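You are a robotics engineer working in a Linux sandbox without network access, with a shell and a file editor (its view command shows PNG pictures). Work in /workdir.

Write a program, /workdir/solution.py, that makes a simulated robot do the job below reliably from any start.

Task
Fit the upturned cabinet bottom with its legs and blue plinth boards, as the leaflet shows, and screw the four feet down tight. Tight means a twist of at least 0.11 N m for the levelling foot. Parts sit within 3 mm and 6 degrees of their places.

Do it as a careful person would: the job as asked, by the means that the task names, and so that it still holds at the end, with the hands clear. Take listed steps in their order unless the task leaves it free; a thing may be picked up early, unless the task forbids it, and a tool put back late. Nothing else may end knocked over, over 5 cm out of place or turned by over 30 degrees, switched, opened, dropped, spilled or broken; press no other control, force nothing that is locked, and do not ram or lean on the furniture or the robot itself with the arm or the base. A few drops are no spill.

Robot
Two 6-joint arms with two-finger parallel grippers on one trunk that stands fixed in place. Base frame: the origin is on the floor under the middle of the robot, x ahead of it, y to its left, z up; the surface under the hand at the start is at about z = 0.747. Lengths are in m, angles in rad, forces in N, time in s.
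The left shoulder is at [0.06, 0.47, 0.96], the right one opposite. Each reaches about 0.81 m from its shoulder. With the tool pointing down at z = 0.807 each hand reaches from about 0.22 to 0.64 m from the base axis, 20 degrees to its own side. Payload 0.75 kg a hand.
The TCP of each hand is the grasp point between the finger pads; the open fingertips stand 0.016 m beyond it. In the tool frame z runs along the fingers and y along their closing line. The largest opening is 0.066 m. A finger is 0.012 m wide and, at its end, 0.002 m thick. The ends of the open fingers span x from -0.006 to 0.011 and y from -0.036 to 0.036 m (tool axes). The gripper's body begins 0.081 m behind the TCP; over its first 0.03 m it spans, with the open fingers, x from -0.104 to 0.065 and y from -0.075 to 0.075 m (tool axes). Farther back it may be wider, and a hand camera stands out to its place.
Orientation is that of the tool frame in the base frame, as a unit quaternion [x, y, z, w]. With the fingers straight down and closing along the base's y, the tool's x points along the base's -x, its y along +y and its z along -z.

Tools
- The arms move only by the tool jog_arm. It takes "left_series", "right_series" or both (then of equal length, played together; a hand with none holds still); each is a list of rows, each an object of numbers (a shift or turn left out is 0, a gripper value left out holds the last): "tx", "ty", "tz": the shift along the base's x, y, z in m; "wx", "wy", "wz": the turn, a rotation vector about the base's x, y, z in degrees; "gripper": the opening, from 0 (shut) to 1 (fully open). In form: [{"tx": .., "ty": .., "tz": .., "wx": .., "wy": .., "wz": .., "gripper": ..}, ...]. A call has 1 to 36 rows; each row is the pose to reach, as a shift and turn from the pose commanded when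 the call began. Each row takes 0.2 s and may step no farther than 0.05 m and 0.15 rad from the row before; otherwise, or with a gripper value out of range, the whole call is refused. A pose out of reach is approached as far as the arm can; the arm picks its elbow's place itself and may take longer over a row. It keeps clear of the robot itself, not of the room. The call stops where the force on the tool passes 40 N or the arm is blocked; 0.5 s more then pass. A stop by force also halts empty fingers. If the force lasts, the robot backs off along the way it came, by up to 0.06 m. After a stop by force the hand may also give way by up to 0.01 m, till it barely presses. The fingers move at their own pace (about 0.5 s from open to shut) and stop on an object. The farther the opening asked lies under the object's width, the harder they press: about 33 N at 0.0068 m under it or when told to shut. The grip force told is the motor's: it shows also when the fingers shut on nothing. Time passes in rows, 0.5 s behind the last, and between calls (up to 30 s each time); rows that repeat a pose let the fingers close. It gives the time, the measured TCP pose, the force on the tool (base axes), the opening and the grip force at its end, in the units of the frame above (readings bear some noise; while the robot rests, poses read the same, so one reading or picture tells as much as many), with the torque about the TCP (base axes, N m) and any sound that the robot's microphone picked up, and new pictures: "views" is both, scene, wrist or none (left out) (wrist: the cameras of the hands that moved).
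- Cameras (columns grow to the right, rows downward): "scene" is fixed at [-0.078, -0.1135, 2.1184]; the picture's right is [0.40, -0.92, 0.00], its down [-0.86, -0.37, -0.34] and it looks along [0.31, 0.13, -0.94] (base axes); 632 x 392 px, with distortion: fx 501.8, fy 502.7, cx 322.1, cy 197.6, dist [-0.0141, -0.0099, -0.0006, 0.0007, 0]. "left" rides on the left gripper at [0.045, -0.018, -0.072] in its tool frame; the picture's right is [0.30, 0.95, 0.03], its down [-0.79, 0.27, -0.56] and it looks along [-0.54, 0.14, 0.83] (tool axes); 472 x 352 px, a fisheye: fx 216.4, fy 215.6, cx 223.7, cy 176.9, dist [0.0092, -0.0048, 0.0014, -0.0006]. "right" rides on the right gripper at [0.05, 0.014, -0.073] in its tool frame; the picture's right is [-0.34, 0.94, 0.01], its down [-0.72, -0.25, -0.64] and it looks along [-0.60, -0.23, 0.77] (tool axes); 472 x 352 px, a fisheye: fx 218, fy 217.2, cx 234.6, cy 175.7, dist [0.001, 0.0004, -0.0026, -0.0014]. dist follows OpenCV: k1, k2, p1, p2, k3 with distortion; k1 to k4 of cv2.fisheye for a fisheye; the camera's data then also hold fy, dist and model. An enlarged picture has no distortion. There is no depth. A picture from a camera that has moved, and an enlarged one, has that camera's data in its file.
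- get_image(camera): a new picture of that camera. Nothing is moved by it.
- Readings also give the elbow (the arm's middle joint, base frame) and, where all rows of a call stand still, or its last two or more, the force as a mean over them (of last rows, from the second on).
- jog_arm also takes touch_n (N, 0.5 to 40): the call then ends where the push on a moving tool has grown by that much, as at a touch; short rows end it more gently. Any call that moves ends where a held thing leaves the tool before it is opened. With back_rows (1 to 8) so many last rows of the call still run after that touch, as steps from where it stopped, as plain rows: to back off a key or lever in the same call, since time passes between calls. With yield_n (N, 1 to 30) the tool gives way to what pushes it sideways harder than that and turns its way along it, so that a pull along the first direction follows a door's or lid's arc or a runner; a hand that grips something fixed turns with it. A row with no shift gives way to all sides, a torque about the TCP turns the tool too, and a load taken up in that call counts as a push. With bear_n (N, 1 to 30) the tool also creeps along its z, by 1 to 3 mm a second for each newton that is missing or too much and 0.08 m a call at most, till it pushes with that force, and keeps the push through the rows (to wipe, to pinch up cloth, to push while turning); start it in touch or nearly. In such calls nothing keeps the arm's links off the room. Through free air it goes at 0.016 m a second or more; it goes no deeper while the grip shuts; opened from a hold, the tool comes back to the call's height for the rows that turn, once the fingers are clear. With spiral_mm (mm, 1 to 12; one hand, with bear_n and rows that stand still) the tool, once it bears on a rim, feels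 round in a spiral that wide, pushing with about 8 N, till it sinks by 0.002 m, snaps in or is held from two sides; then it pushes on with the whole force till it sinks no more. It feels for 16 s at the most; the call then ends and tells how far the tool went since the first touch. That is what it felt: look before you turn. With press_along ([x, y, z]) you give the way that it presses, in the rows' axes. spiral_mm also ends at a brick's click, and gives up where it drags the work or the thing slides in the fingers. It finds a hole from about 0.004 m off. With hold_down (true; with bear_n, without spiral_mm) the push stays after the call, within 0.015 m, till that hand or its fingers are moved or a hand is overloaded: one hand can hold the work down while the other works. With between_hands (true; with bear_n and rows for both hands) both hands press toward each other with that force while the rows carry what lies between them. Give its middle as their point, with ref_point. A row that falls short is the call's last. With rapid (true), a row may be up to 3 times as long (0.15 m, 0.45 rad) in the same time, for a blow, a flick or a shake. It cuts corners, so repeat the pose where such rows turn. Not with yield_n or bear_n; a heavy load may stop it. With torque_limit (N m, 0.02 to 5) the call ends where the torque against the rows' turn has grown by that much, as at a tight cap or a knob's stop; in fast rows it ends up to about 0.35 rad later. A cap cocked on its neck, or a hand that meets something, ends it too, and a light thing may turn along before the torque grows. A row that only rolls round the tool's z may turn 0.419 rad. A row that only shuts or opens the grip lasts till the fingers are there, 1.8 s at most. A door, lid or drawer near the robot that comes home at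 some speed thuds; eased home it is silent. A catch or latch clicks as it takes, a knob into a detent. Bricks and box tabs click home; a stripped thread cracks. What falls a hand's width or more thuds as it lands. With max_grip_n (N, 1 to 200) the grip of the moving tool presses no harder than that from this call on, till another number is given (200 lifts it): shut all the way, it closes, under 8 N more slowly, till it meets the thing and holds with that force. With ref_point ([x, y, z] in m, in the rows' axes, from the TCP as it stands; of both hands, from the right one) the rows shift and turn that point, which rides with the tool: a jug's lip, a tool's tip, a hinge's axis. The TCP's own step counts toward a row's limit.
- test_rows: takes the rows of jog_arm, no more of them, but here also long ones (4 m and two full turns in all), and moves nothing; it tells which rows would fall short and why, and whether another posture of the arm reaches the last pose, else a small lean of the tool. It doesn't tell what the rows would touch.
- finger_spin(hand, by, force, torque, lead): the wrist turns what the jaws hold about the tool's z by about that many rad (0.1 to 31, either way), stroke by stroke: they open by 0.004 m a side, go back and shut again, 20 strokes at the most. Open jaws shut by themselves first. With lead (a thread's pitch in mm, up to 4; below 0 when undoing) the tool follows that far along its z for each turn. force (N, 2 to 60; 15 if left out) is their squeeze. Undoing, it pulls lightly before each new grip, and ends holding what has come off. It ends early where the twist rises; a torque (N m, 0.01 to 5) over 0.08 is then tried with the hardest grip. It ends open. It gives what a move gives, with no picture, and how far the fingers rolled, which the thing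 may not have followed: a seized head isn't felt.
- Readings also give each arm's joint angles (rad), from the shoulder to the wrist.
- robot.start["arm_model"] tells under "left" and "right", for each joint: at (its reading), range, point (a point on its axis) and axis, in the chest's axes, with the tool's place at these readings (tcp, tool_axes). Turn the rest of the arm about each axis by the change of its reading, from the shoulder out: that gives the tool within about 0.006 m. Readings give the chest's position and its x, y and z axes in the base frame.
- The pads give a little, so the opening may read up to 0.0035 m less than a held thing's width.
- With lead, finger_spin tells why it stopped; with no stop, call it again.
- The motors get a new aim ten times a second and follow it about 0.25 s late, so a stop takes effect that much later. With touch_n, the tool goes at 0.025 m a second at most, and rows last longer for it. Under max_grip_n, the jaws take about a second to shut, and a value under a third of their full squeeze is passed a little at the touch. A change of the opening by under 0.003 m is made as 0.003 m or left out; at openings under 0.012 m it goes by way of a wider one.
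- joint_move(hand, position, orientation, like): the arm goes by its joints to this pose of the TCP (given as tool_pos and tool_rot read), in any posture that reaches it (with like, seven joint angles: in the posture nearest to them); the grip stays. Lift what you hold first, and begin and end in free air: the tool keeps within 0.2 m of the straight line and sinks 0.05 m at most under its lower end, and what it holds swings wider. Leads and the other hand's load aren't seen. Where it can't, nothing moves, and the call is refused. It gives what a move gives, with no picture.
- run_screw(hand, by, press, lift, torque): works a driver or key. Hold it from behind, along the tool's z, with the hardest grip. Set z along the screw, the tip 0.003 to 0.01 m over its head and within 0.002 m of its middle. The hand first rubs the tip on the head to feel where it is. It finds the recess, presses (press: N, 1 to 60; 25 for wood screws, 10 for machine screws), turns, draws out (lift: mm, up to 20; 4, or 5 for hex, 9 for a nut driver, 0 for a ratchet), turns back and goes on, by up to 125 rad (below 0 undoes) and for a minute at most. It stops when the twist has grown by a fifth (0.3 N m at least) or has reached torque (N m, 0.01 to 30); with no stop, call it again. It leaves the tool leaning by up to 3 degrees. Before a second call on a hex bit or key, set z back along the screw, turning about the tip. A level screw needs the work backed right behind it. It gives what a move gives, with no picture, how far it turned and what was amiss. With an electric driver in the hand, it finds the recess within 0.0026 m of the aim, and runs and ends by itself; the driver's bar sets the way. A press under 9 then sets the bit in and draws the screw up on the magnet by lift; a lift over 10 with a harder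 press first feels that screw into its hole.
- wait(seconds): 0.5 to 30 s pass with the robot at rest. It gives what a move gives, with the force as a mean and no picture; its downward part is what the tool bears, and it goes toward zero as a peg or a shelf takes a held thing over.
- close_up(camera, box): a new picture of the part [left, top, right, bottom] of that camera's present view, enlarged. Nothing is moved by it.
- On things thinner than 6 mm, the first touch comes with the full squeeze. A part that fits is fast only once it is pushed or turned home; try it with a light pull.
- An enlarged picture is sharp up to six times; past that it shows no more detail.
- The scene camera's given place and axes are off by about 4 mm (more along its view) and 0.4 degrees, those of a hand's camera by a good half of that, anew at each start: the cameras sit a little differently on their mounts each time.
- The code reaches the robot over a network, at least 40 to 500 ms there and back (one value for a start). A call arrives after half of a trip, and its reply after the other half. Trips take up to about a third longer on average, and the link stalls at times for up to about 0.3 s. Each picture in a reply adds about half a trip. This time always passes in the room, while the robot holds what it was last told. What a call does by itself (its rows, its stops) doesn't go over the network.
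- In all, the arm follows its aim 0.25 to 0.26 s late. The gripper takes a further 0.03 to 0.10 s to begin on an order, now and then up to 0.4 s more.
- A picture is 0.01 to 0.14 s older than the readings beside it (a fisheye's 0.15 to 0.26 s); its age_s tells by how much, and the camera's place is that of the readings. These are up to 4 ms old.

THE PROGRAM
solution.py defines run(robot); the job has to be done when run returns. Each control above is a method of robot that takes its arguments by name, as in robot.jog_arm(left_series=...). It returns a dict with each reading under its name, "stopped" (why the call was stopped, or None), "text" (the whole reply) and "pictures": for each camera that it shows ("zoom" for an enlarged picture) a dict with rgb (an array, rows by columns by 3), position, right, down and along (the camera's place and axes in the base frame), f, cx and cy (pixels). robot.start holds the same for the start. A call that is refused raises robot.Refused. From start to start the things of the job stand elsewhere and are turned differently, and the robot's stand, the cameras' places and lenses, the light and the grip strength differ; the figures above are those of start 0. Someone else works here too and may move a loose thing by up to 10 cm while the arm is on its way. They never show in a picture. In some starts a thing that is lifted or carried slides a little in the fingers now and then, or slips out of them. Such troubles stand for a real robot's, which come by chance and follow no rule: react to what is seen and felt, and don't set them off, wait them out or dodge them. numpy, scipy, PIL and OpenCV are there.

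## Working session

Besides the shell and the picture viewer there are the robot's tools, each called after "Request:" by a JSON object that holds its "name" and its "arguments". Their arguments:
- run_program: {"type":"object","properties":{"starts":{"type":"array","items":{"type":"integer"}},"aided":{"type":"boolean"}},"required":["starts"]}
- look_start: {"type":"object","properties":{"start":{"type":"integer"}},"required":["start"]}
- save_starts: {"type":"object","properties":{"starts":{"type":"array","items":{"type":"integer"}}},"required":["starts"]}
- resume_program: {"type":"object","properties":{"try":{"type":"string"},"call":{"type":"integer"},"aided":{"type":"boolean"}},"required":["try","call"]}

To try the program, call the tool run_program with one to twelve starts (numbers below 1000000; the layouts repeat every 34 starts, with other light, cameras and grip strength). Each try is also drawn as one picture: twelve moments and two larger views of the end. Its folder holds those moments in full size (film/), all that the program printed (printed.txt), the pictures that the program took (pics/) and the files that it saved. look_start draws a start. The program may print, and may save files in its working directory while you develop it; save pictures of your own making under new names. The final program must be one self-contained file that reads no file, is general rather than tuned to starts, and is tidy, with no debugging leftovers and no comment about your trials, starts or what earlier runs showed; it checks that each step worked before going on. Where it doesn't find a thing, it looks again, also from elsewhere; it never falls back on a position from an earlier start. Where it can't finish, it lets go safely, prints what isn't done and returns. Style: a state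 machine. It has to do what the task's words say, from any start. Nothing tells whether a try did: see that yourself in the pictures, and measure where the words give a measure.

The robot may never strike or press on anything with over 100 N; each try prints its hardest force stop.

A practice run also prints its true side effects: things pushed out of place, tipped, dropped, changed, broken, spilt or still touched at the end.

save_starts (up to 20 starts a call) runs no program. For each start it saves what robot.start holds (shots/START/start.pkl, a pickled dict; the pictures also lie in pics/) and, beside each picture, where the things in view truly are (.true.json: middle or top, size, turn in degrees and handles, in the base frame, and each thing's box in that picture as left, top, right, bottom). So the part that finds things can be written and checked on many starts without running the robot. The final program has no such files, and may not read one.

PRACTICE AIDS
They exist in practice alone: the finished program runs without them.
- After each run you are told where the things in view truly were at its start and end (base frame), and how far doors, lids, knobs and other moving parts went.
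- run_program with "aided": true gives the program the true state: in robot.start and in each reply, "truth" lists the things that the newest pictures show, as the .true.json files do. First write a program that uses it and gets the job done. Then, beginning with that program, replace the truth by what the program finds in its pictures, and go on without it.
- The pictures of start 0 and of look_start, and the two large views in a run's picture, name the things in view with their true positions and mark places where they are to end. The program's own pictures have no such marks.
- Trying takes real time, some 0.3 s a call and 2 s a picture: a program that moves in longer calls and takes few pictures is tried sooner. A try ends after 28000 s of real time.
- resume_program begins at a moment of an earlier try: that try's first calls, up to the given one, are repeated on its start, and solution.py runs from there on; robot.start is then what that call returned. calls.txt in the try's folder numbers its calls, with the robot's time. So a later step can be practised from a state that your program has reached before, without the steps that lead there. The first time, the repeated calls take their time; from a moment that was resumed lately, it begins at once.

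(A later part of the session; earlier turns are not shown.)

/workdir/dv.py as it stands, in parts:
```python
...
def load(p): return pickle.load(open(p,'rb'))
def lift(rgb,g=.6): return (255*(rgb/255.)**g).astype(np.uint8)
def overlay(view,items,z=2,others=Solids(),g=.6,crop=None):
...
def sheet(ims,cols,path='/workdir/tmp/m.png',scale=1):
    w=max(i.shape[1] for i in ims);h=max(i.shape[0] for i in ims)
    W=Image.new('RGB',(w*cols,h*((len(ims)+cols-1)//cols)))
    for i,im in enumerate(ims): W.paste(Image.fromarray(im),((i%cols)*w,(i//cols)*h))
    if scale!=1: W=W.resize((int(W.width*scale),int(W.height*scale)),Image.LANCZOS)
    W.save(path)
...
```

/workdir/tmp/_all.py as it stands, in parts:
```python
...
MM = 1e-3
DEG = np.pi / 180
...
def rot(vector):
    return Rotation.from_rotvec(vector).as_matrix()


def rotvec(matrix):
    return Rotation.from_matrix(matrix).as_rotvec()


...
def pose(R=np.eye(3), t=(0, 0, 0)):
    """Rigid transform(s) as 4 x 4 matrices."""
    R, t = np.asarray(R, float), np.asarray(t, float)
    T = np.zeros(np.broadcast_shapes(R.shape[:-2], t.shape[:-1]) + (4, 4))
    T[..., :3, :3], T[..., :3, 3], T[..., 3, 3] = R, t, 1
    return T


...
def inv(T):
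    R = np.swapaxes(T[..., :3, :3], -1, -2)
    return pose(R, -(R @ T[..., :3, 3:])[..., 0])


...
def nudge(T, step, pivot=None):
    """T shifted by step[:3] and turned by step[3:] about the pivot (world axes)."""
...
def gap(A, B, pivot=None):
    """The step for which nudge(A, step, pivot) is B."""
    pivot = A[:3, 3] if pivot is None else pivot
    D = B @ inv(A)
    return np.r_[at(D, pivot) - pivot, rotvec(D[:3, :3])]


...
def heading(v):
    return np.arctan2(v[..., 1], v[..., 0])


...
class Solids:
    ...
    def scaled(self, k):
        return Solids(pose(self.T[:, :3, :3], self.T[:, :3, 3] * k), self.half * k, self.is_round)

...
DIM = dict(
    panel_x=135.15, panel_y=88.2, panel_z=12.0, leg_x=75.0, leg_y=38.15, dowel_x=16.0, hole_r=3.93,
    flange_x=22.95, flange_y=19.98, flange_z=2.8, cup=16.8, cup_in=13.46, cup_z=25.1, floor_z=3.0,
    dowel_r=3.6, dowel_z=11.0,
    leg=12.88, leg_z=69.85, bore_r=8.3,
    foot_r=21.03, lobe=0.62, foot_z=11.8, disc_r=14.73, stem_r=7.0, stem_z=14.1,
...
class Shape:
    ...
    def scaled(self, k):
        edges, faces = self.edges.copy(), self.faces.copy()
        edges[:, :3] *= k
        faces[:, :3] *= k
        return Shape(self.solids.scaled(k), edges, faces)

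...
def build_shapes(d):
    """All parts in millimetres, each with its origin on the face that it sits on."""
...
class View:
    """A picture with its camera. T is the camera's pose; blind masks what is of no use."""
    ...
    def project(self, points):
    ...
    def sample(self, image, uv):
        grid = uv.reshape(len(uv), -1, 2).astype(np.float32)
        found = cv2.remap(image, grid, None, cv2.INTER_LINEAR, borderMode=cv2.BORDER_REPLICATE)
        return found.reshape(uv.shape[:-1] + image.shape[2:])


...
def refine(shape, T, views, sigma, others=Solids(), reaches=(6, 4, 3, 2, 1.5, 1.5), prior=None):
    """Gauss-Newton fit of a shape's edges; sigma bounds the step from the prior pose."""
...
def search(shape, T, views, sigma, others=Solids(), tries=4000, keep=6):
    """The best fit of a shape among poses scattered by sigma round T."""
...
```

```bash
cd /workdir; cat dv.py devarm.py solution.py tr.py
```

```text
import glob,pickle,os,sys,time
_src=''.join(open(f).read() for f in sorted(glob.glob('/workdir/src/[a-z]_*.py')))
open('/workdir/tmp/_all.py','w').write(_src)
exec(compile(_src,'/workdir/tmp/_all.py','exec'))
from PIL import Image
np.set_printoptions(precision=2,suppress=True,linewidth=200)
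def load(p): return pickle.load(open(p,'rb'))
def lift(rgb,g=.6): return (255*(rgb/255.)**g).astype(np.uint8)
def overlay(view,items,z=2,others=Solids(),g=.6,crop=None):
    im=cv2.resize(lift(view.rgb,g),None,fx=z,fy=z,interpolation=cv2.INTER_CUBIC)
    for it in items:
        sh,T=it[:2]; col=it[2] if len(it)>2 else (255,0,0)
        e=sh.edges[seen_edges(sh,T,view.eye,others+view.fingers)]
        uv=view.project(apply(T,e[:,:3]))
        for u,v in uv[view.usable(uv)]:
            cv2.circle(im,(int((u+.5)*z*4-2),int((v+.5)*z*4-2)),4,col,-1,cv2.LINE_AA,2)
    if crop is not None:
        u,v=view.project(crop[0]); r=crop[1]
        im=cv2.getRectSubPix(im,(2*r,2*r),(float((u+.5)*z),float((v+.5)*z)))
    return im
def sheet(ims,cols,path='/workdir/tmp/m.png',scale=1):
    w=max(i.shape[1] for i in ims);h=max(i.shape[0] for i in ims)
    W=Image.new('RGB',(w*cols,h*((len(ims)+cols-1)//cols)))
    for i,im in enumerate(ims): W.paste(Image.fromarray(im),((i%cols)*w,(i//cols)*h))
    if scale!=1: W=W.resize((int(W.width*scale),int(W.height*scale)),Image.LANCZOS)
    W.save(path)
KIND={'leg socket':'socket','square leg':'leg','levelling foot':'foot','long plinth board':'long','short plinth board':'short'}
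exec(open('/workdir/dv.py').read())
DOWN=np.diag([-1.,1,-1])
class Dev:
    def __init__(s,robot):
        s.robot=robot; s.last=dict(robot.start); s.log=[]
        am=robot.start.get('arm_model') or load('/workdir/shots/6/start.pkl')['arm_model']
        s.C={h:Chain(am[h],[0,0,.96]) for h in ('left','right')}
        s.cmd={h:s.T(h) for h in s.C}
    def T(s,h): return pose(Rotation.from_quat(s.last[h+'_tool_rot']).as_matrix(),s.last[h+'_tool_pos'])
    def call(s,name,tag=None,**k):
        r=getattr(s.robot,name)(**k)
        s.last.update(r)
        s.log.append((name,tag,k,{**r,'cmd':dict(s.cmd),'T':{h:s.T(h) for h in s.C}}))
        return r
    def rows(s,h,Ts,g=None,**k):
        rows=[]
        for T in Ts:
            d=gap(s.cmd[h],T); row=dict(zip(['tx','ty','tz','wx','wy','wz'],map(float,np.r_[d[:3],d[3:]/DEG])))
            if g is not None: row['gripper']=float(g)
            rows.append(row)
        s.cmd[h]=Ts[-1]
        return s.call('jog_arm',**{h+'_series':rows},**k)
    def go(s,h,T,g=None,**k):
        C=s.C[h]; a,b=C.angles(s.cmd[h]),C.angles(T)
        for n in range(1,200):
            Ts=C.tool(a+(b-a)*(np.arange(n+1)/n)[:,None]); d=np.array([gap(Ts[i],Ts[i+1]) for i in range(n)])
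            if norm(d[:,:3]).max()<.04 and norm(d[:,3:]).max()<.14: break
        Ts=list(Ts[1:])
        for i in range(0,n,20): r=s.rows(h,Ts[i:i+20],g,**k)
        return r
    def lin(s,h,step,n=None,g=None,hold=0,**k):
        step=np.r_[step,np.zeros(6-len(step))]
        n=n or int(max(1,np.ceil(norm(step[:3])/.015),np.ceil(norm(step[3:])/.1)))
        return s.rows(h,[nudge(s.cmd[h],step*min(i,n)/n) for i in range(1,n+1+hold)],g,**k)
    def save(s,name='log.pkl'): pickle.dump(s.log,open(name,'wb'))
exec(open('/workdir/devarm.py').read())
def run(robot):
    D=Dev(robot)
    park={'left':pose(rot(60*DEG*Z)@DOWN,[0.15,0.8,1.05]),'right':pose(rot(-60*DEG*Z)@DOWN,[0.15,-0.8,1.05])}
    for h in park: D.go(h,park[h])
    r=D.call('get_image',tag='scene',camera='scene'); c=View(r['pictures']['scene']); truth=r['truth']
    sb=[t for t in truth if t['name'].startswith('short')]; K=sb[0]['size'][0]/.12
    a=sb[0]['yaw']*DEG+np.pi; ex=rot(a*Z)@X; ey=rot(a*Z)@Y
    P=np.mean([t['centre'] for t in sb],0)+K*(.3155*ey+.018*ex)-.02*Z
    def zoom(p,half,tag):
        u,v=c.project(np.array(p)); w=half/c.pixel_size(p)
        D.call('close_up',tag=tag,camera='scene',box=[int(x) for x in (max(0,u-w),max(0,v-w*.62),min(632,u+w),min(392,v+w*.62))])
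    for i in(-1,1):
        for j in (-3,-1,1,3): zoom(P+i*.09*ex+j*.1*ey,.17,'tile')
    rng=np.random.default_rng(1)
    for h in park:
        C=D.C[h]; n=0
        while n<26:
            p=P+[rng.uniform(-.2,.1),rng.uniform(-.3,.3),rng.uniform(.12,.2)]
            R=rot(align(-Z,unit(np.r_[rng.normal(size=2)*.35,-1])))@rot(rng.uniform(-3,3)*Z)@DOWN
            T=pose(R,p); eye=at(T,[.05,0,-.072]); look=R@unit(np.array([-.3,0,.95]))
            if C.slack(T)<.005 or angle_between(P-eye,look)>.65 or norm(P-eye)>.3: continue
            if max(at(T,[x,y,-.1])[0] for x in(-.1,.06) for y in (-.07,.07))>P[0]+.15: continue
            n+=1
            D.go(h,T); D.call('get_image',tag=h,camera=h)
        if h=='left':
            p=np.array([.42,.1,1.02]); az=heading(p-C.shoulder)
            Rb=rot(az*Z)@rot(-90*DEG*Y)@DOWN
            D.go(h,pose(rot(az*Z)@DOWN,p))
            D.go(h,pose(rot(az*Z)@rot(-75*DEG*Y)@DOWN,p))
            for spin,g in ((0,1),(0,.3),(90,1),(180,1)):
                R=rot(az*Z)@rot(-75*DEG*Y)@DOWN@rot(min(spin,165)*DEG*Z)
                D.go(h,pose(R,p),g); D.lin(h,[0,0,0],g=g,hold=3); zoom(at(D.T(h),[0,0,-.08]),.22,'grip')
                D.call('get_image',tag='own',camera=h)
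            D.go(h,pose(rot(az*Z)@DOWN,p))
        D.go(h,park[h])
    D.save()
import json,numpy as np
def things(s):
    th={}
    for c in ['scene','left','right']:
        for t in json.load(open(f'/workdir/shots/{s}/pics/000_{c}.true.json'))['things']:
            th[(t['name'],tuple(t['centre']))]=t
    return list(th.values())
```

View /workdir/start0/pics/000_scene.png

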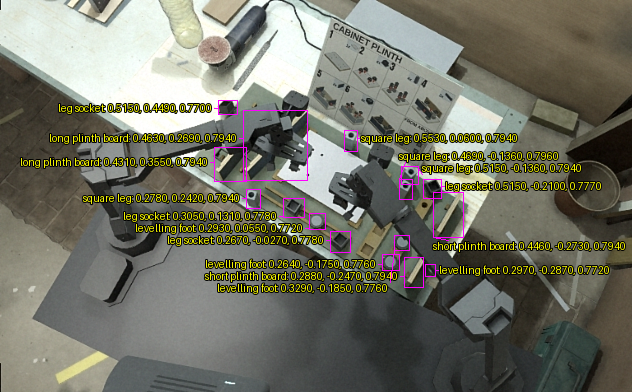

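```bash
cd /workdir; cat > tmp/v1.py <<'E'
exec(open('/workdir/dv.py').read())
L=load('runs/008_start8/log.pkl')
ims=[lift(list(e[3]['pictures'].values())[0]['rgb'],.8) for e in L if e[1]=='tile']
sheet(ims,3,scale=.9)
e=[e for e in L if e[1]=='scene'][0]
for t in e[3]['truth']: print(t)
E
python3 tmp/v1.py; ls runs/008_start8 runs/008_start8/film
```

```text
{'name': 'leg socket', 'centre': [0.303, 0.122, 0.787], 'size': [0.045, 0.039, 0.035], 'yaw': 84.0, 'tilt': 0, 'foot_top_z': [0.769, 0.805]}
{'name': 'square leg', 'centre': [0.28, -0.189, 0.805], 'size': [0.026, 0.026, 0.069], 'yaw': 84.0, 'tilt': 0, 'foot_top_z': [0.77, 0.839]}
{'name': 'leg socket', 'centre': [0.295, 0.037, 0.787], 'size': [0.045, 0.039, 0.035], 'yaw': 76.0, 'tilt': 0, 'foot_top_z': [0.769, 0.805]}
{'name': 'square leg', 'centre': [0.344, -0.196, 0.805], 'size': [0.026, 0.026, 0.069], 'yaw': 84.0, 'tilt': 0, 'foot_top_z': [0.77, 0.839]}
{'name': 'leg socket', 'centre': [0.52, -0.281, 0.786], 'size': [0.045, 0.039, 0.035], 'yaw': -127.0, 'tilt': 0, 'foot_top_z': [0.768, 0.804]}
{'name': 'square leg', 'centre': [0.54, -0.136, 0.803], 'size': [0.026, 0.026, 0.069], 'yaw': 24.0, 'tilt': 0, 'foot_top_z': [0.768, 0.837]}
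{'name': 'leg socket', 'centre': [0.275, -0.125, 0.787], 'size': [0.045, 0.039, 0.035], 'yaw': -100.0, 'tilt': 0, 'foot_top_z': [0.769, 0.805]}
{'name': 'square leg', 'centre': [0.545, -0.228, 0.803], 'size': [0.026, 0.026, 0.069], 'yaw': 111.0, 'tilt': 0, 'foot_top_z': [0.768, 0.837]}
{'name': 'long plinth board', 'centre': [0.427, 0.186, 0.803], 'size': [0.25, 0.052, 0.069], 'yaw': -11.0, 'tilt': 0, 'foot_top_z': [0.768, 0.837]}
{'name': 'short plinth board', 'centre': [0.293, -0.328, 0.803], 'size': [0.128, 0.012, 0.069], 'yaw': 174.0, 'tilt': 0, 'foot_top_z': [0.768, 0.837]}
{'name': 'long plinth board', 'centre': [0.426, 0.287, 0.803], 'size': [0.25, 0.052, 0.069], 'yaw': -5.0, 'tilt': 0, 'foot_top_z': [0.768, 0.837]}
{'name': 'short plinth board', 'centre': [0.459, -0.346, 0.803], 'size': [0.128, 0.012, 0.069], 'yaw': 174.0, 'tilt': 0, 'foot_top_z': [0.768, 0.837]}
{'name': 'levelling foot', 'centre': [0.273, -0.26, 0.785], 'size': [0.042, 0.042, 0.026], 'yaw': -149.0, 'tilt': 0, 'foot_top_z': [0.772, 0.798]}
{'name': 'levelling foot', 'centre': [0.337, -0.266, 0.785], 'size': [0.042, 0.042, 0.026], 'yaw': 115.0, 'tilt': 0, 'foot_top_z': [0.772, 0.798]}
{'name': 'levelling foot', 'centre': [0.402, -0.273, 0.785], 'size': [0.042, 0.042, 0.026], 'yaw': 90.0, 'tilt': 0, 'foot_top_z': [0.772, 0.798]}
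{'name': 'levelling foot', 'centre': [0.287, -0.031, 0.781], 'size': [0.042, 0.042, 0.026], 'yaw': 132.0, 'tilt': 0, 'foot_top_z': [0.768, 0.794]}
runs/008_start8:
calls.txt
film
film.png
log.pkl
pics
printed.txt
solution.py

runs/008_start8/film:
00_0s.png
01_18s.png
02_39s.png
03_62s.png
04_83s.png
05_106s.png
06_130s.png
07_156s.png
08_191s.png
09_231s.png
10_274s.png
11_309s.png
```

View /workdir/tmp/m.png

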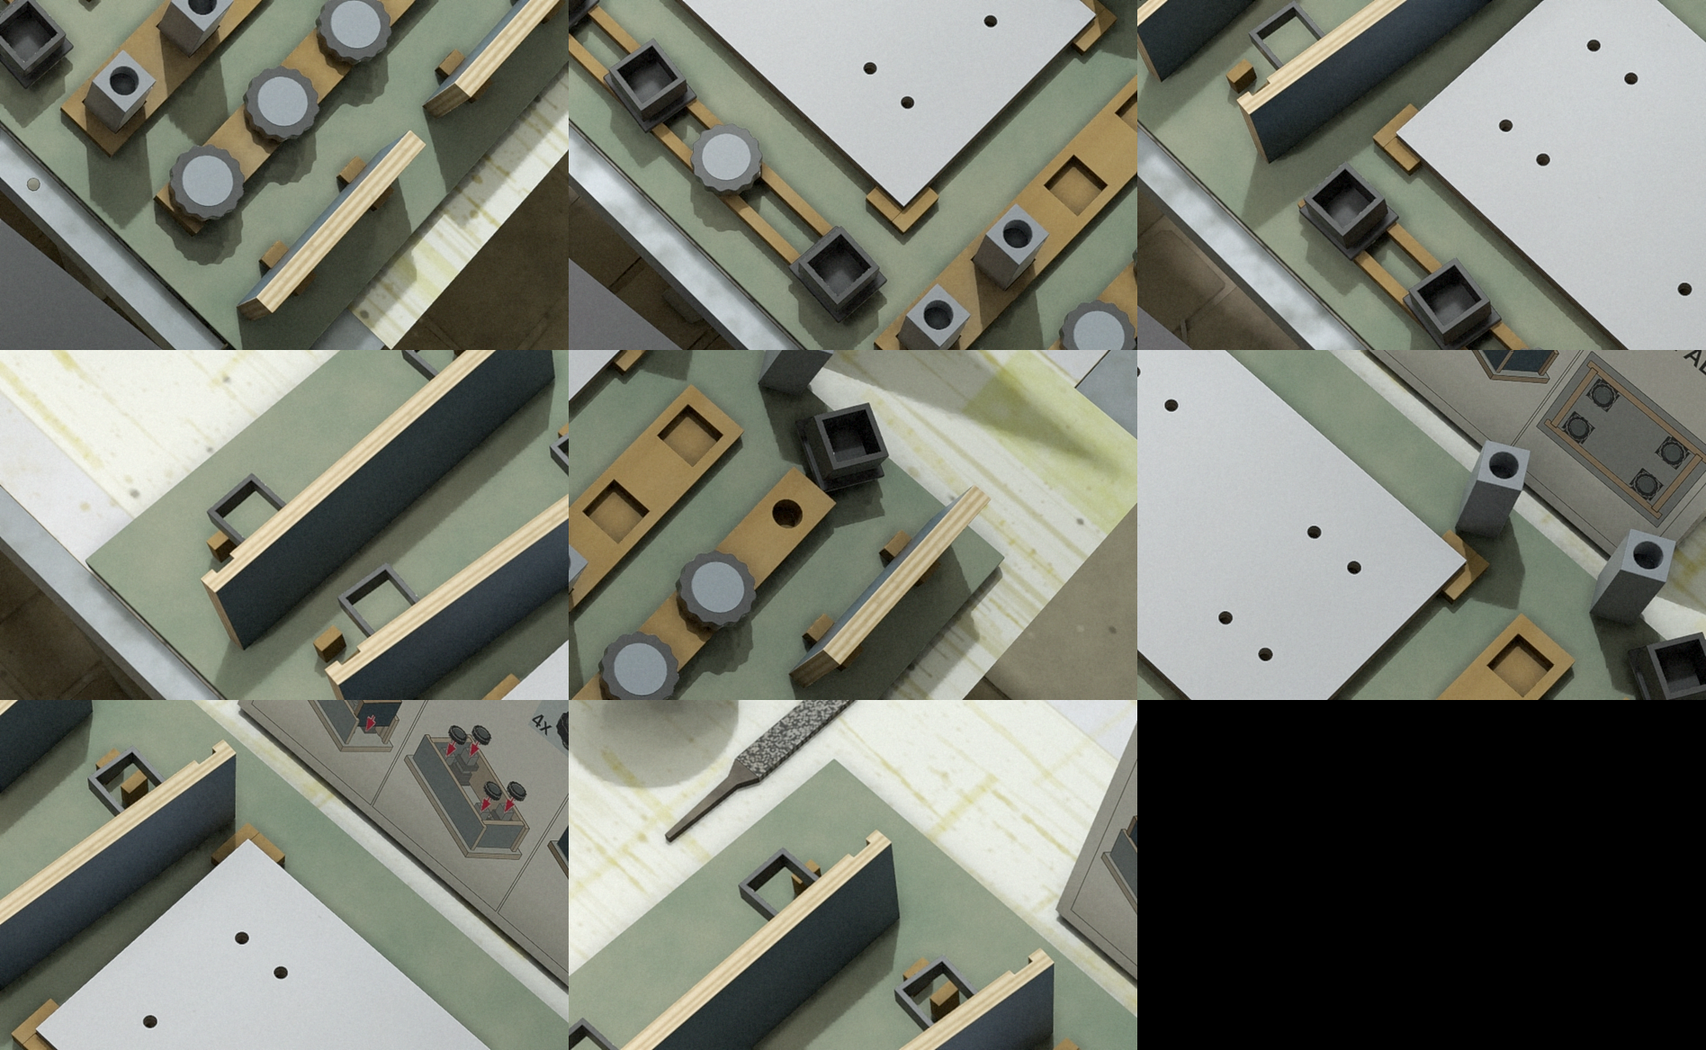

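```bash
cd /workdir; cat > tmp/p1.py <<'E'
exec(open('/workdir/dv.py').read())
SH=build_shapes(DIM)
def find_panel(view,z=0.772,k=0.96):
    pitch=2*MM
    gx,gy=np.meshgrid(np.arange(0.1,0.9,pitch),np.arange(-0.5,0.7,pitch),indexing='ij')
    pts=np.stack([gx,gy,z+0*gx],-1)
    top=view.sample(view.rgb.astype(np.float32),view.project(pts))
    white=top.min(-1)-0.5*(top.max(-1)-top.min(-1))
    spots=cv2.morphologyEx(top.mean(-1),cv2.MORPH_BLACKHAT,np.ones((7,7)))/(cv2.morphologyEx(top.mean(-1),cv2.MORPH_CLOSE,np.ones((7,7)))+30)
    spots=cv2.GaussianBlur(cv2.dilate(spots,np.ones((3,3))),(0,0),1)
    o=np.stack(np.meshgrid(*[np.arange(-90,91)*2.0/k]*2,indexing='ij'),-1)
    best=(-9,)
    for yaw in np.arange(0,180,2)*DEG:
        p=o@rot(yaw*Z)[:2,:2]
        d=np.maximum(abs(p[...,0])-DIM['panel_x'],abs(p[...,1])-DIM['panel_y'])
        hole=np.hypot(abs(abs(p[...,0])-DIM['leg_x'])-DIM['dowel_x'],abs(p[...,1])-DIM['leg_y'])<2.5
        a,b=(d<-3)&(d>-14),(d>3)&(d<12)
        s=cv2.filter2D(np.log(np.maximum(white,0)+30),-1,(a/a.sum()-b/b.sum()).astype(np.float32))
        inner=(d<-8)
        s=np.minimum(s,.5)+3*cv2.filter2D(spots,-1,(hole/hole.sum()-3*inner/inner.sum()).astype(np.float32))
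        i=np.unravel_index(s.argmax(),s.shape)
        best=max(best,(s[i],yaw,tuple(pts[i])))
    return best[0],pose(rot(best[1]*Z),best[2])
if __name__=='__main__':
  for s in (8,15,25):
    L=load(f'runs/008_start{s}/log.pkl')
    pic=lambda e:View(list(e[3]['pictures'].values())[0])
    sc=[pic(e) for e in L if e[1]=='scene'][0]; tiles=[pic(e) for e in L if e[1]=='tile']
    tr=[e for e in L if e[1]=='scene'][0][3]['truth']
    t0=time.time();q,P=find_panel(sc); print(q,P[:3,3],heading(P[:3,0])/DEG,time.time()-t0)
    k=np.mean([t['size'][0] for t in tr if t['name'].startswith('long')])/.2535
    sh=SH['panel'].scaled(k*MM)
    f=search(sh,P,[sc],[.004,.004,.02,.005,.005,.03]); f=refine(sh,f.T,tiles,[.01,.01,.03,.02,.02,.03],reaches=(10,8,6,4,3,2,1.5,1.5))
    print(k,f.score,f.T[:3,3]*1000,rotvec(f.T[:3,:3])/DEG, f.T[:3,2]/DEG)
    P=f.T
    out=[]
    for e in L:
        if e[1] in('left','right'):
            v=pic(e); h=e[1]
            g=search(sh,P,[v],[.008,.008,.008,.04,.04,.04])
            Tr=e[3]['T'][h]
            true=P@inv(g.T)@Tr
            out.append((h,Tr,true,g.score,g.count,g.information,g.T,e[3]['cmd'][h]))
            print(h,'%.2f %d'%(g.score,g.count),Tr[:3,3],gap(Tr,true)*[1e3,1e3,1e3,57.3,57.3,57.3])
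    pickle.dump((P,k,out),open(f'tmp/cal{s}.pkl','wb'))
E
python3 tmp/p1.py | awk 'NR<60 || /^0/'
```

```text
1.4287863 [0.44 0.   0.77] 84.0 1.5518701076507568
0.9861932938856016 0.9887660897241244 [434.98  -3.95 784.7 ] [ 0.13 -0.42 84.21] [-0.2  -0.35 57.29]
left 0.72 352 [0.49 0.07 0.97] [-2.87 11.47 -0.52  2.76  2.    0.09]
left 0.79 352 [ 0.37 -0.08  0.93] [ 9.26 10.   -5.34  2.91  1.37 -2.12]
left 0.85 190 [0.35 0.03 0.95] [-4.01 18.4  -0.46  2.35  0.3  -0.88]
left 0.92 282 [0.33 0.02 0.93] [13.   13.59 -7.86  3.91  0.06  1.05]
left 0.80 310 [0.32 0.01 0.93] [ 4.63 11.81 -1.71  2.93  1.89 -1.25]
left 0.91 281 [ 0.37 -0.02  0.92] [ 4.56 11.16 -4.33  3.08  1.72 -1.24]
left 0.89 312 [0.4  0.02 0.94] [ 8.24 11.05 -1.36  3.42  2.31 -0.66]
left 0.92 185 [0.37 0.1  0.96] [ 8.11 16.31 -1.96  2.57  1.65 -0.76]
left 0.89 300 [0.39 0.04 0.95] [ 1.18 16.46  1.7   2.49  2.24 -0.91]
left 0.84 296 [ 0.33 -0.02  0.97] [ 4.84 19.84 -5.19  2.7   1.23 -1.09]
left 0.90 352 [0.45 0.02 0.98] [-0.06 12.92 -2.47  2.88  1.99 -0.97]
left 0.78 119 [0.25 0.01 0.9 ] [ 2.46 10.61 16.64  2.28  0.94 -0.24]
left 0.76 352 [0.33 0.01 0.97] [ 8.85 15.59 -0.38  2.73  1.98 -1.07]
left 0.94 320 [0.41 0.04 0.96] [ 5.5   6.64 -3.55  2.84  1.63 -1.46]
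left 0.55 326 [0.4  0.09 0.96] [ 2.08 16.24 -1.61  0.77  1.65 -0.55]
left 0.75 352 [0.41 0.12 0.9 ] [ 0.7  10.91  5.91  1.04  2.85 -1.87]
left 0.81 352 [0.33 0.02 0.93] [ 4.24  4.65  0.79  1.72  1.74 -2.57]
left 0.77 352 [0.45 0.09 0.92] [ 3.9  14.08 -3.07  3.1   1.75  0.46]
left 0.81 352 [0.47 0.11 0.92] [ 0.07 11.88  3.17  2.07  2.72 -1.05]
left 0.72 226 [0.27 0.08 0.93] [11.4  20.38 -0.55  1.77  2.55 -1.52]
left 0.90 252 [0.47 0.07 0.94] [ 1.75 12.92  2.46  1.98  1.18 -1.9 ]
left 0.69 352 [0.43 0.17 0.9 ] [-1.24 10.97  2.35  1.86  2.47 -0.96]
left 0.94 352 [0.38 0.14 0.95] [ 4.63 14.45 -7.03  3.1   1.85 -0.11]
left 0.91 218 [ 0.31 -0.09  0.97] [ 6.21 11.53 -9.86  3.79  0.71 -0.27]
left 0.90 336 [0.32 0.11 0.94] [ 8.44 14.15 -7.06  3.57  1.32  0.02]
left 0.94 228 [0.33 0.02 0.91] [ 2.91 13.95 -2.43  2.71  1.84 -1.45]
right 0.68 352 [0.31 0.11 0.93] [-5.83 11.51  6.91  2.67 -0.89  0.12]
right 0.89 181 [ 0.37 -0.09  0.91] [ 6.31  7.08  6.01  2.58 -0.54 -1.27]
right 0.90 315 [ 0.36 -0.13  0.9 ] [ 1.7   0.64  9.92  1.43 -2.4  -2.05]
right 0.90 185 [ 0.41 -0.09  0.96] [-4.22 10.24  2.24  3.21 -0.5   1.37]
right 0.92 295 [ 0.37 -0.17  0.92] [-1.3   6.72 11.1   2.79 -0.99 -0.06]
right 0.93 240 [ 0.32 -0.12  0.92] [ 4.9   1.67  6.3   1.2  -2.22 -2.  ]
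right 0.83 283 [ 0.34 -0.04  0.92] [-0.15  4.33  8.64  2.73 -1.47 -1.19]
right 0.79 319 [0.37 0.05 0.9 ] [-1.62  7.82  9.22  3.09 -1.28 -0.86]
right 0.72 352 [ 0.42 -0.12  0.91] [-3.53 10.92  3.39  3.15 -0.7   0.7 ]
right 0.72 171 [ 0.43 -0.17  0.9 ] [10.47  8.05  1.98  0.38 -0.69 -1.21]
right 0.90 285 [ 0.4  -0.06  0.91] [-1.54 10.69  4.72  2.91 -0.76  0.54]
right 0.58 350 [ 0.34 -0.07  0.92] [-5.05 10.48 -1.37  3.28 -0.68  1.22]
right 0.85 144 [ 0.35 -0.02  0.9 ] [ 6.11  6.54  6.71  1.86 -0.51 -1.62]
right 0.76 352 [ 0.41 -0.11  0.96] [ 0.22 10.15  4.57  2.84 -0.52  0.39]
right 0.92 173 [ 0.48 -0.11  0.95] [-0.2  10.44  8.52  2.3  -0.96  0.09]
right 0.72 331 [ 0.31 -0.04  0.89] [ 0.6  10.15  6.88  2.48 -1.62 -0.99]
right 0.67 204 [ 0.3  -0.11  0.95] [-6.61 18.51  1.94  0.56 -2.36 -0.73]
right 0.77 352 [ 0.43 -0.13  0.95] [-0.27  8.05  6.23  2.71 -0.06  0.54]
right 0.93 172 [0.32 0.04 0.95] [-3.05  5.47 11.34  3.11 -0.53 -0.2 ]
right 0.89 257 [ 0.34 -0.02  0.91] [-6.55 10.87  4.74  2.9  -0.53  0.64]
right 0.87 328 [ 0.44 -0.05  0.93] [-2.63 10.37  5.83  2.95 -0.67  0.87]
right 0.77 284 [ 0.39 -0.17  0.92] [ 8.53  3.52  5.66  1.41 -1.41 -1.98]
right 0.83 352 [ 0.39 -0.13  0.94] [ 3.79  5.12  6.64  2.04 -1.66 -1.93]
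right 0.89 279 [ 0.42 -0.05  0.97] [ 0.95 10.77  7.4   2.64 -1.21 -0.31]
right 0.66 352 [ 0.37 -0.13  0.93] [ 2.42  9.48  7.56  2.47 -1.1  -1.27]
right 0.83 352 [ 0.39 -0.08  0.95] [ 0.45  6.36 11.12  2.44 -1.44 -0.81]
2.3439853 [ 0.43 -0.    0.77] 86.0 1.5766880512237549
0.9467455621301775 0.9932733863228956 [425.03  -1.62 785.77] [ 0.1   0.54 86.26] [ 0.42  0.27 57.29]
left 0.21 352 [0.49 0.08 0.97] [ 0.93  3.05 -1.43  1.36  0.91  1.7 ]
left 0.28 352 [ 0.37 -0.07  0.93] [-13.13 -13.21  -4.41  -2.13  -0.66   3.23]
left 0.51 183 [0.35 0.04 0.95] [-15.68  -7.22   7.37   0.12   0.56   3.83]
0.9270216962524654 0.9950869500665472 [402.39  30.06 776.64] [-0.08  0.24 84.61] [ 0.12  0.2  57.3 ]
```

```bash
cd /workdir; cat > tmp/p2.py <<'E'
exec(open('/workdir/tmp/p1.py').read().split("if __name__")[0])
for s in (8,15,25):
    L=load(f'runs/008_start{s}/log.pkl')
    P,k,_=load(f'tmp/cal{s}.pkl'); sh=SH['panel'].scaled(k*MM)
    out=[]; corr={'left':np.zeros(6),'right':np.zeros(6)}; prev=None
    for e in L:
        if e[0]=='jog_arm': prev=e
        if e[1] in('left','right'):
            v=View(list(e[3]['pictures'].values())[0]); h=e[1]; Tr=e[3]['T'][h]
            best=None
            rng=np.random.default_rng(0)
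            for i in range(12):
                T0=nudge(Tr,corr[h]+(i>0)*rng.normal(size=6)*[.005,.005,.005,.03,.03,.03])
                P0=Tr@inv(T0)@P
                g=search(sh,P0,[v],[.004,.004,.004,.02,.02,.02],tries=1500,keep=3)
                g=refine(sh,g.T,[v],[.05]*3+[.3]*3,reaches=(4,3,2,1.5,1.5,1.5))
                if best is None or g.score>best.score: best=g
                if best.score>.85: break
            g=best; true=P@inv(g.T)@Tr
            if g.score>.8: corr[h]=gap(Tr,true)
            out.append((h,Tr,true,g.score,g.count,g.information,g.T,e[3]['cmd'][h],prev[3][h+'_joint angles']))
    print(s,np.array([o[3] for o in out]))
    pickle.dump((P,k,out),open(f'tmp/cal{s}b.pkl','wb'))
E
time python3 tmp/p2.py
```

```text
8 [0.74 0.8  0.92 0.94 0.82 0.92 0.89 0.93 0.9  0.85 0.91 0.96 0.76 0.94 0.57 0.76 0.81 0.79 0.82 0.85 0.93 0.69 0.95 0.94 0.9  0.95 0.69 0.93 0.9  0.64 0.92 0.94 0.83 0.79 0.72 0.81 0.9  0.59 0.9
 0.77 0.92 0.72 0.79 0.77 0.93 0.89 0.88 0.39 0.84 0.89 0.66 0.83]
15 [0.36 0.21 0.37 0.36 0.33 0.23 0.46 0.24 0.39 0.45 0.46 0.3  0.42 0.25 0.23 0.44 0.31 0.28 0.35 0.24 0.51 0.38 0.4  0.26 0.29 0.28 0.82 0.94 0.73 0.84 0.88 0.85 0.9  0.87 0.83 0.82 0.7  0.92 0.81
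 0.6  0.91 0.7  0.97 0.58 0.91 0.72 0.91 0.83 0.84 0.7  0.78 0.93]
25 [0.72 0.72 0.76 0.92 0.9  0.79 0.92 0.93 0.83 0.68 0.75 0.91 0.74 0.9  0.66 0.91 0.87 0.89 0.9  0.89 0.85 0.88 0.72 0.93 0.76 0.91 0.92 0.71 0.93 0.77 0.63 0.95 0.72 0.81 0.94 0.78 0.73 0.72 0.76
 0.86 0.93 0.79 0.32 0.97 0.89 0.91 0.85 0.91 0.88 0.81 0.71 0.92]
real	3m16.631s
user	3m13.105s
sys	0m0.338s
```

```bash
cd /workdir; cat > tmp/p3.py <<'E'
exec(open('/workdir/tmp/p1.py').read().split("if __name__")[0])
ims=[]
for s,idx in ((15,[0,1,2,3]),(8,[0,14,21,37]),(25,[0,1,2,10])):
    L=[e for e in load(f'runs/008_start{s}/log.pkl') if e[1] in('left','right')]
    P,k,out=load(f'tmp/cal{s}b.pkl'); sh=SH['panel'].scaled(k*MM)
    for i in idx:
        v=View(list(L[i][3]['pictures'].values())[0])
        ims.append(overlay(v,[(sh,P,(0,255,0)),(sh,out[i][6])],z=1,g=.8))
sheet(ims,4)
E
time python3 tmp/p3.py
```

```text
real	0m1.775s
user	0m1.721s
sys	0m0.120s
```

View /workdir/tmp/m.png

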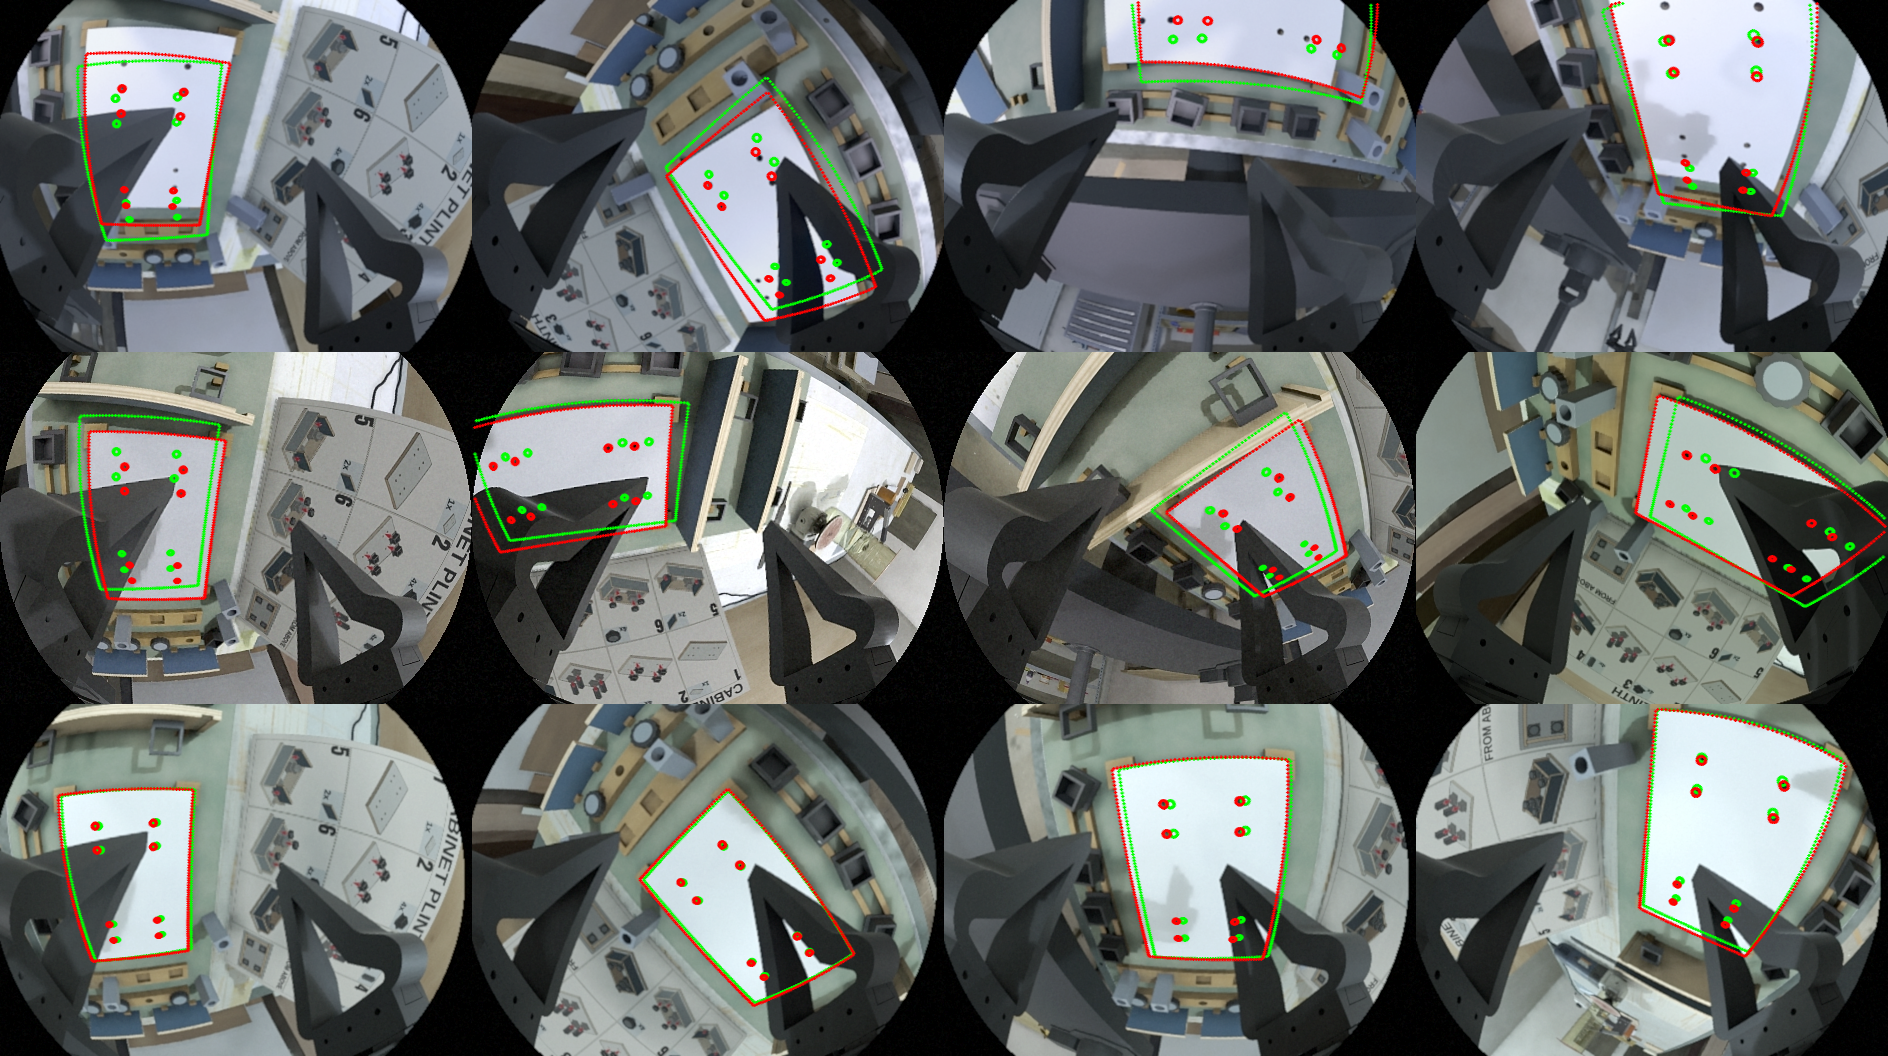

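```bash
cd /workdir; cat > tmp/p2b.py <<'E'
exec(open('/workdir/tmp/p1.py').read().split("if __name__")[0])
s=15
L=[e for e in load(f'runs/008_start{s}/log.pkl') if e[1] in('left','right')]
P,k,out=load(f'tmp/cal{s}b.pkl'); sh=SH['panel'].scaled(k*MM)
corr=None
for i,e in enumerate(L[:26]):
    v=View(list(e[3]['pictures'].values())[0]); h=e[1]; Tr=e[3]['T'][h]
    best=None; rng=np.random.default_rng(0)
    for j in range(30):
        if corr is None: P0=nudge(P,rng.normal(size=6)*[.02,.02,.005,.01,.01,.03])
        else: P0=Tr@inv(nudge(Tr,corr+(j>0)*rng.normal(size=6)*[.005,.005,.005,.03,.03,.03]))@P
        g=search(sh,P0,[v],[.005,.005,.005,.02,.02,.02],tries=1500,keep=3)
        g=refine(sh,g.T,[v],[.05]*3+[.3]*3,reaches=(4,3,2,1.5,1.5,1.5))
        if best is None or g.score>best.score: best=g
        if best.score>.7: break
    g=best; true=P@inv(g.T)@Tr
    if g.score>.7: corr=gap(Tr,true)
    out[i]=(h,Tr,true,g.score,g.count,g.information,g.T)+out[i][7:]
    print(round(g.score,2),gap(Tr,true)*[1e3,1e3,1e3,57.3,57.3,57.3])
pickle.dump((P,k,out),open(f'tmp/cal{s}b.pkl','wb'))
E
time python3 tmp/p2b.py
```

```text
0.48 [ -9.66 -33.57   1.4   -0.51   0.     3.2 ]
0.23 [ -7.68 -14.58   2.08  -1.19   1.86   1.69]
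0.71 [-18.44 -22.79  -0.69  -4.03   0.88   4.61]
0.84 [ -0.97 -16.96   7.1   -5.05   0.92   6.07]
0.94 [-13.77 -11.34  11.66  -7.58   4.45   4.38]
0.79 [ -9.4  -16.31   8.37  -6.33   1.94   6.2 ]
0.87 [ -9.2  -19.37   1.24  -7.08   1.94   1.9 ]
0.8 [ -5.35 -10.37  13.31  -7.03   2.43   6.02]
0.88 [-13.02  -7.58   4.38  -6.87   1.58   4.6 ]
0.92 [-14.46  -9.62   7.28  -7.02   2.47   5.26]
0.91 [-12.03 -14.76   1.91  -7.     0.75   4.52]
0.81 [-16.54 -18.76  11.56  -6.08   2.97   5.19]
0.85 [ -8.01 -12.05   8.7   -7.78   1.17   3.99]
0.96 [-22.02 -13.29  -0.99  -6.64   3.04   4.94]
0.81 [-13.97  -7.57   4.46  -6.63   2.03   4.43]
0.87 [-1.47 -2.17 13.88 -6.9   2.04  6.72]
0.69 [-10.57  -7.48   0.57  -6.05   0.49   3.67]
0.74 [ -5.49 -14.3    5.61  -4.57  -0.67   7.37]
0.76 [ 0.75 -8.19 11.62 -4.26  2.03  8.08]
0.81 [-10.44 -11.01   6.38  -8.07   1.15   4.6 ]
0.87 [ -5.75 -13.43   2.5   -6.19  -0.63   5.26]
0.75 [-14.63  -8.31  11.94  -7.13   2.86   6.67]
0.89 [-10.42  -7.63   8.92  -6.31   1.26   6.35]
0.74 [ -5.27 -14.09   7.45  -6.13  -0.14   7.02]
0.94 [-12.03 -10.83  13.95  -7.77   1.56   5.91]
0.92 [-10.    -8.75  12.89  -7.5    4.51   3.05]
real	0m26.397s
user	0m25.334s
sys	0m0.633s
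```

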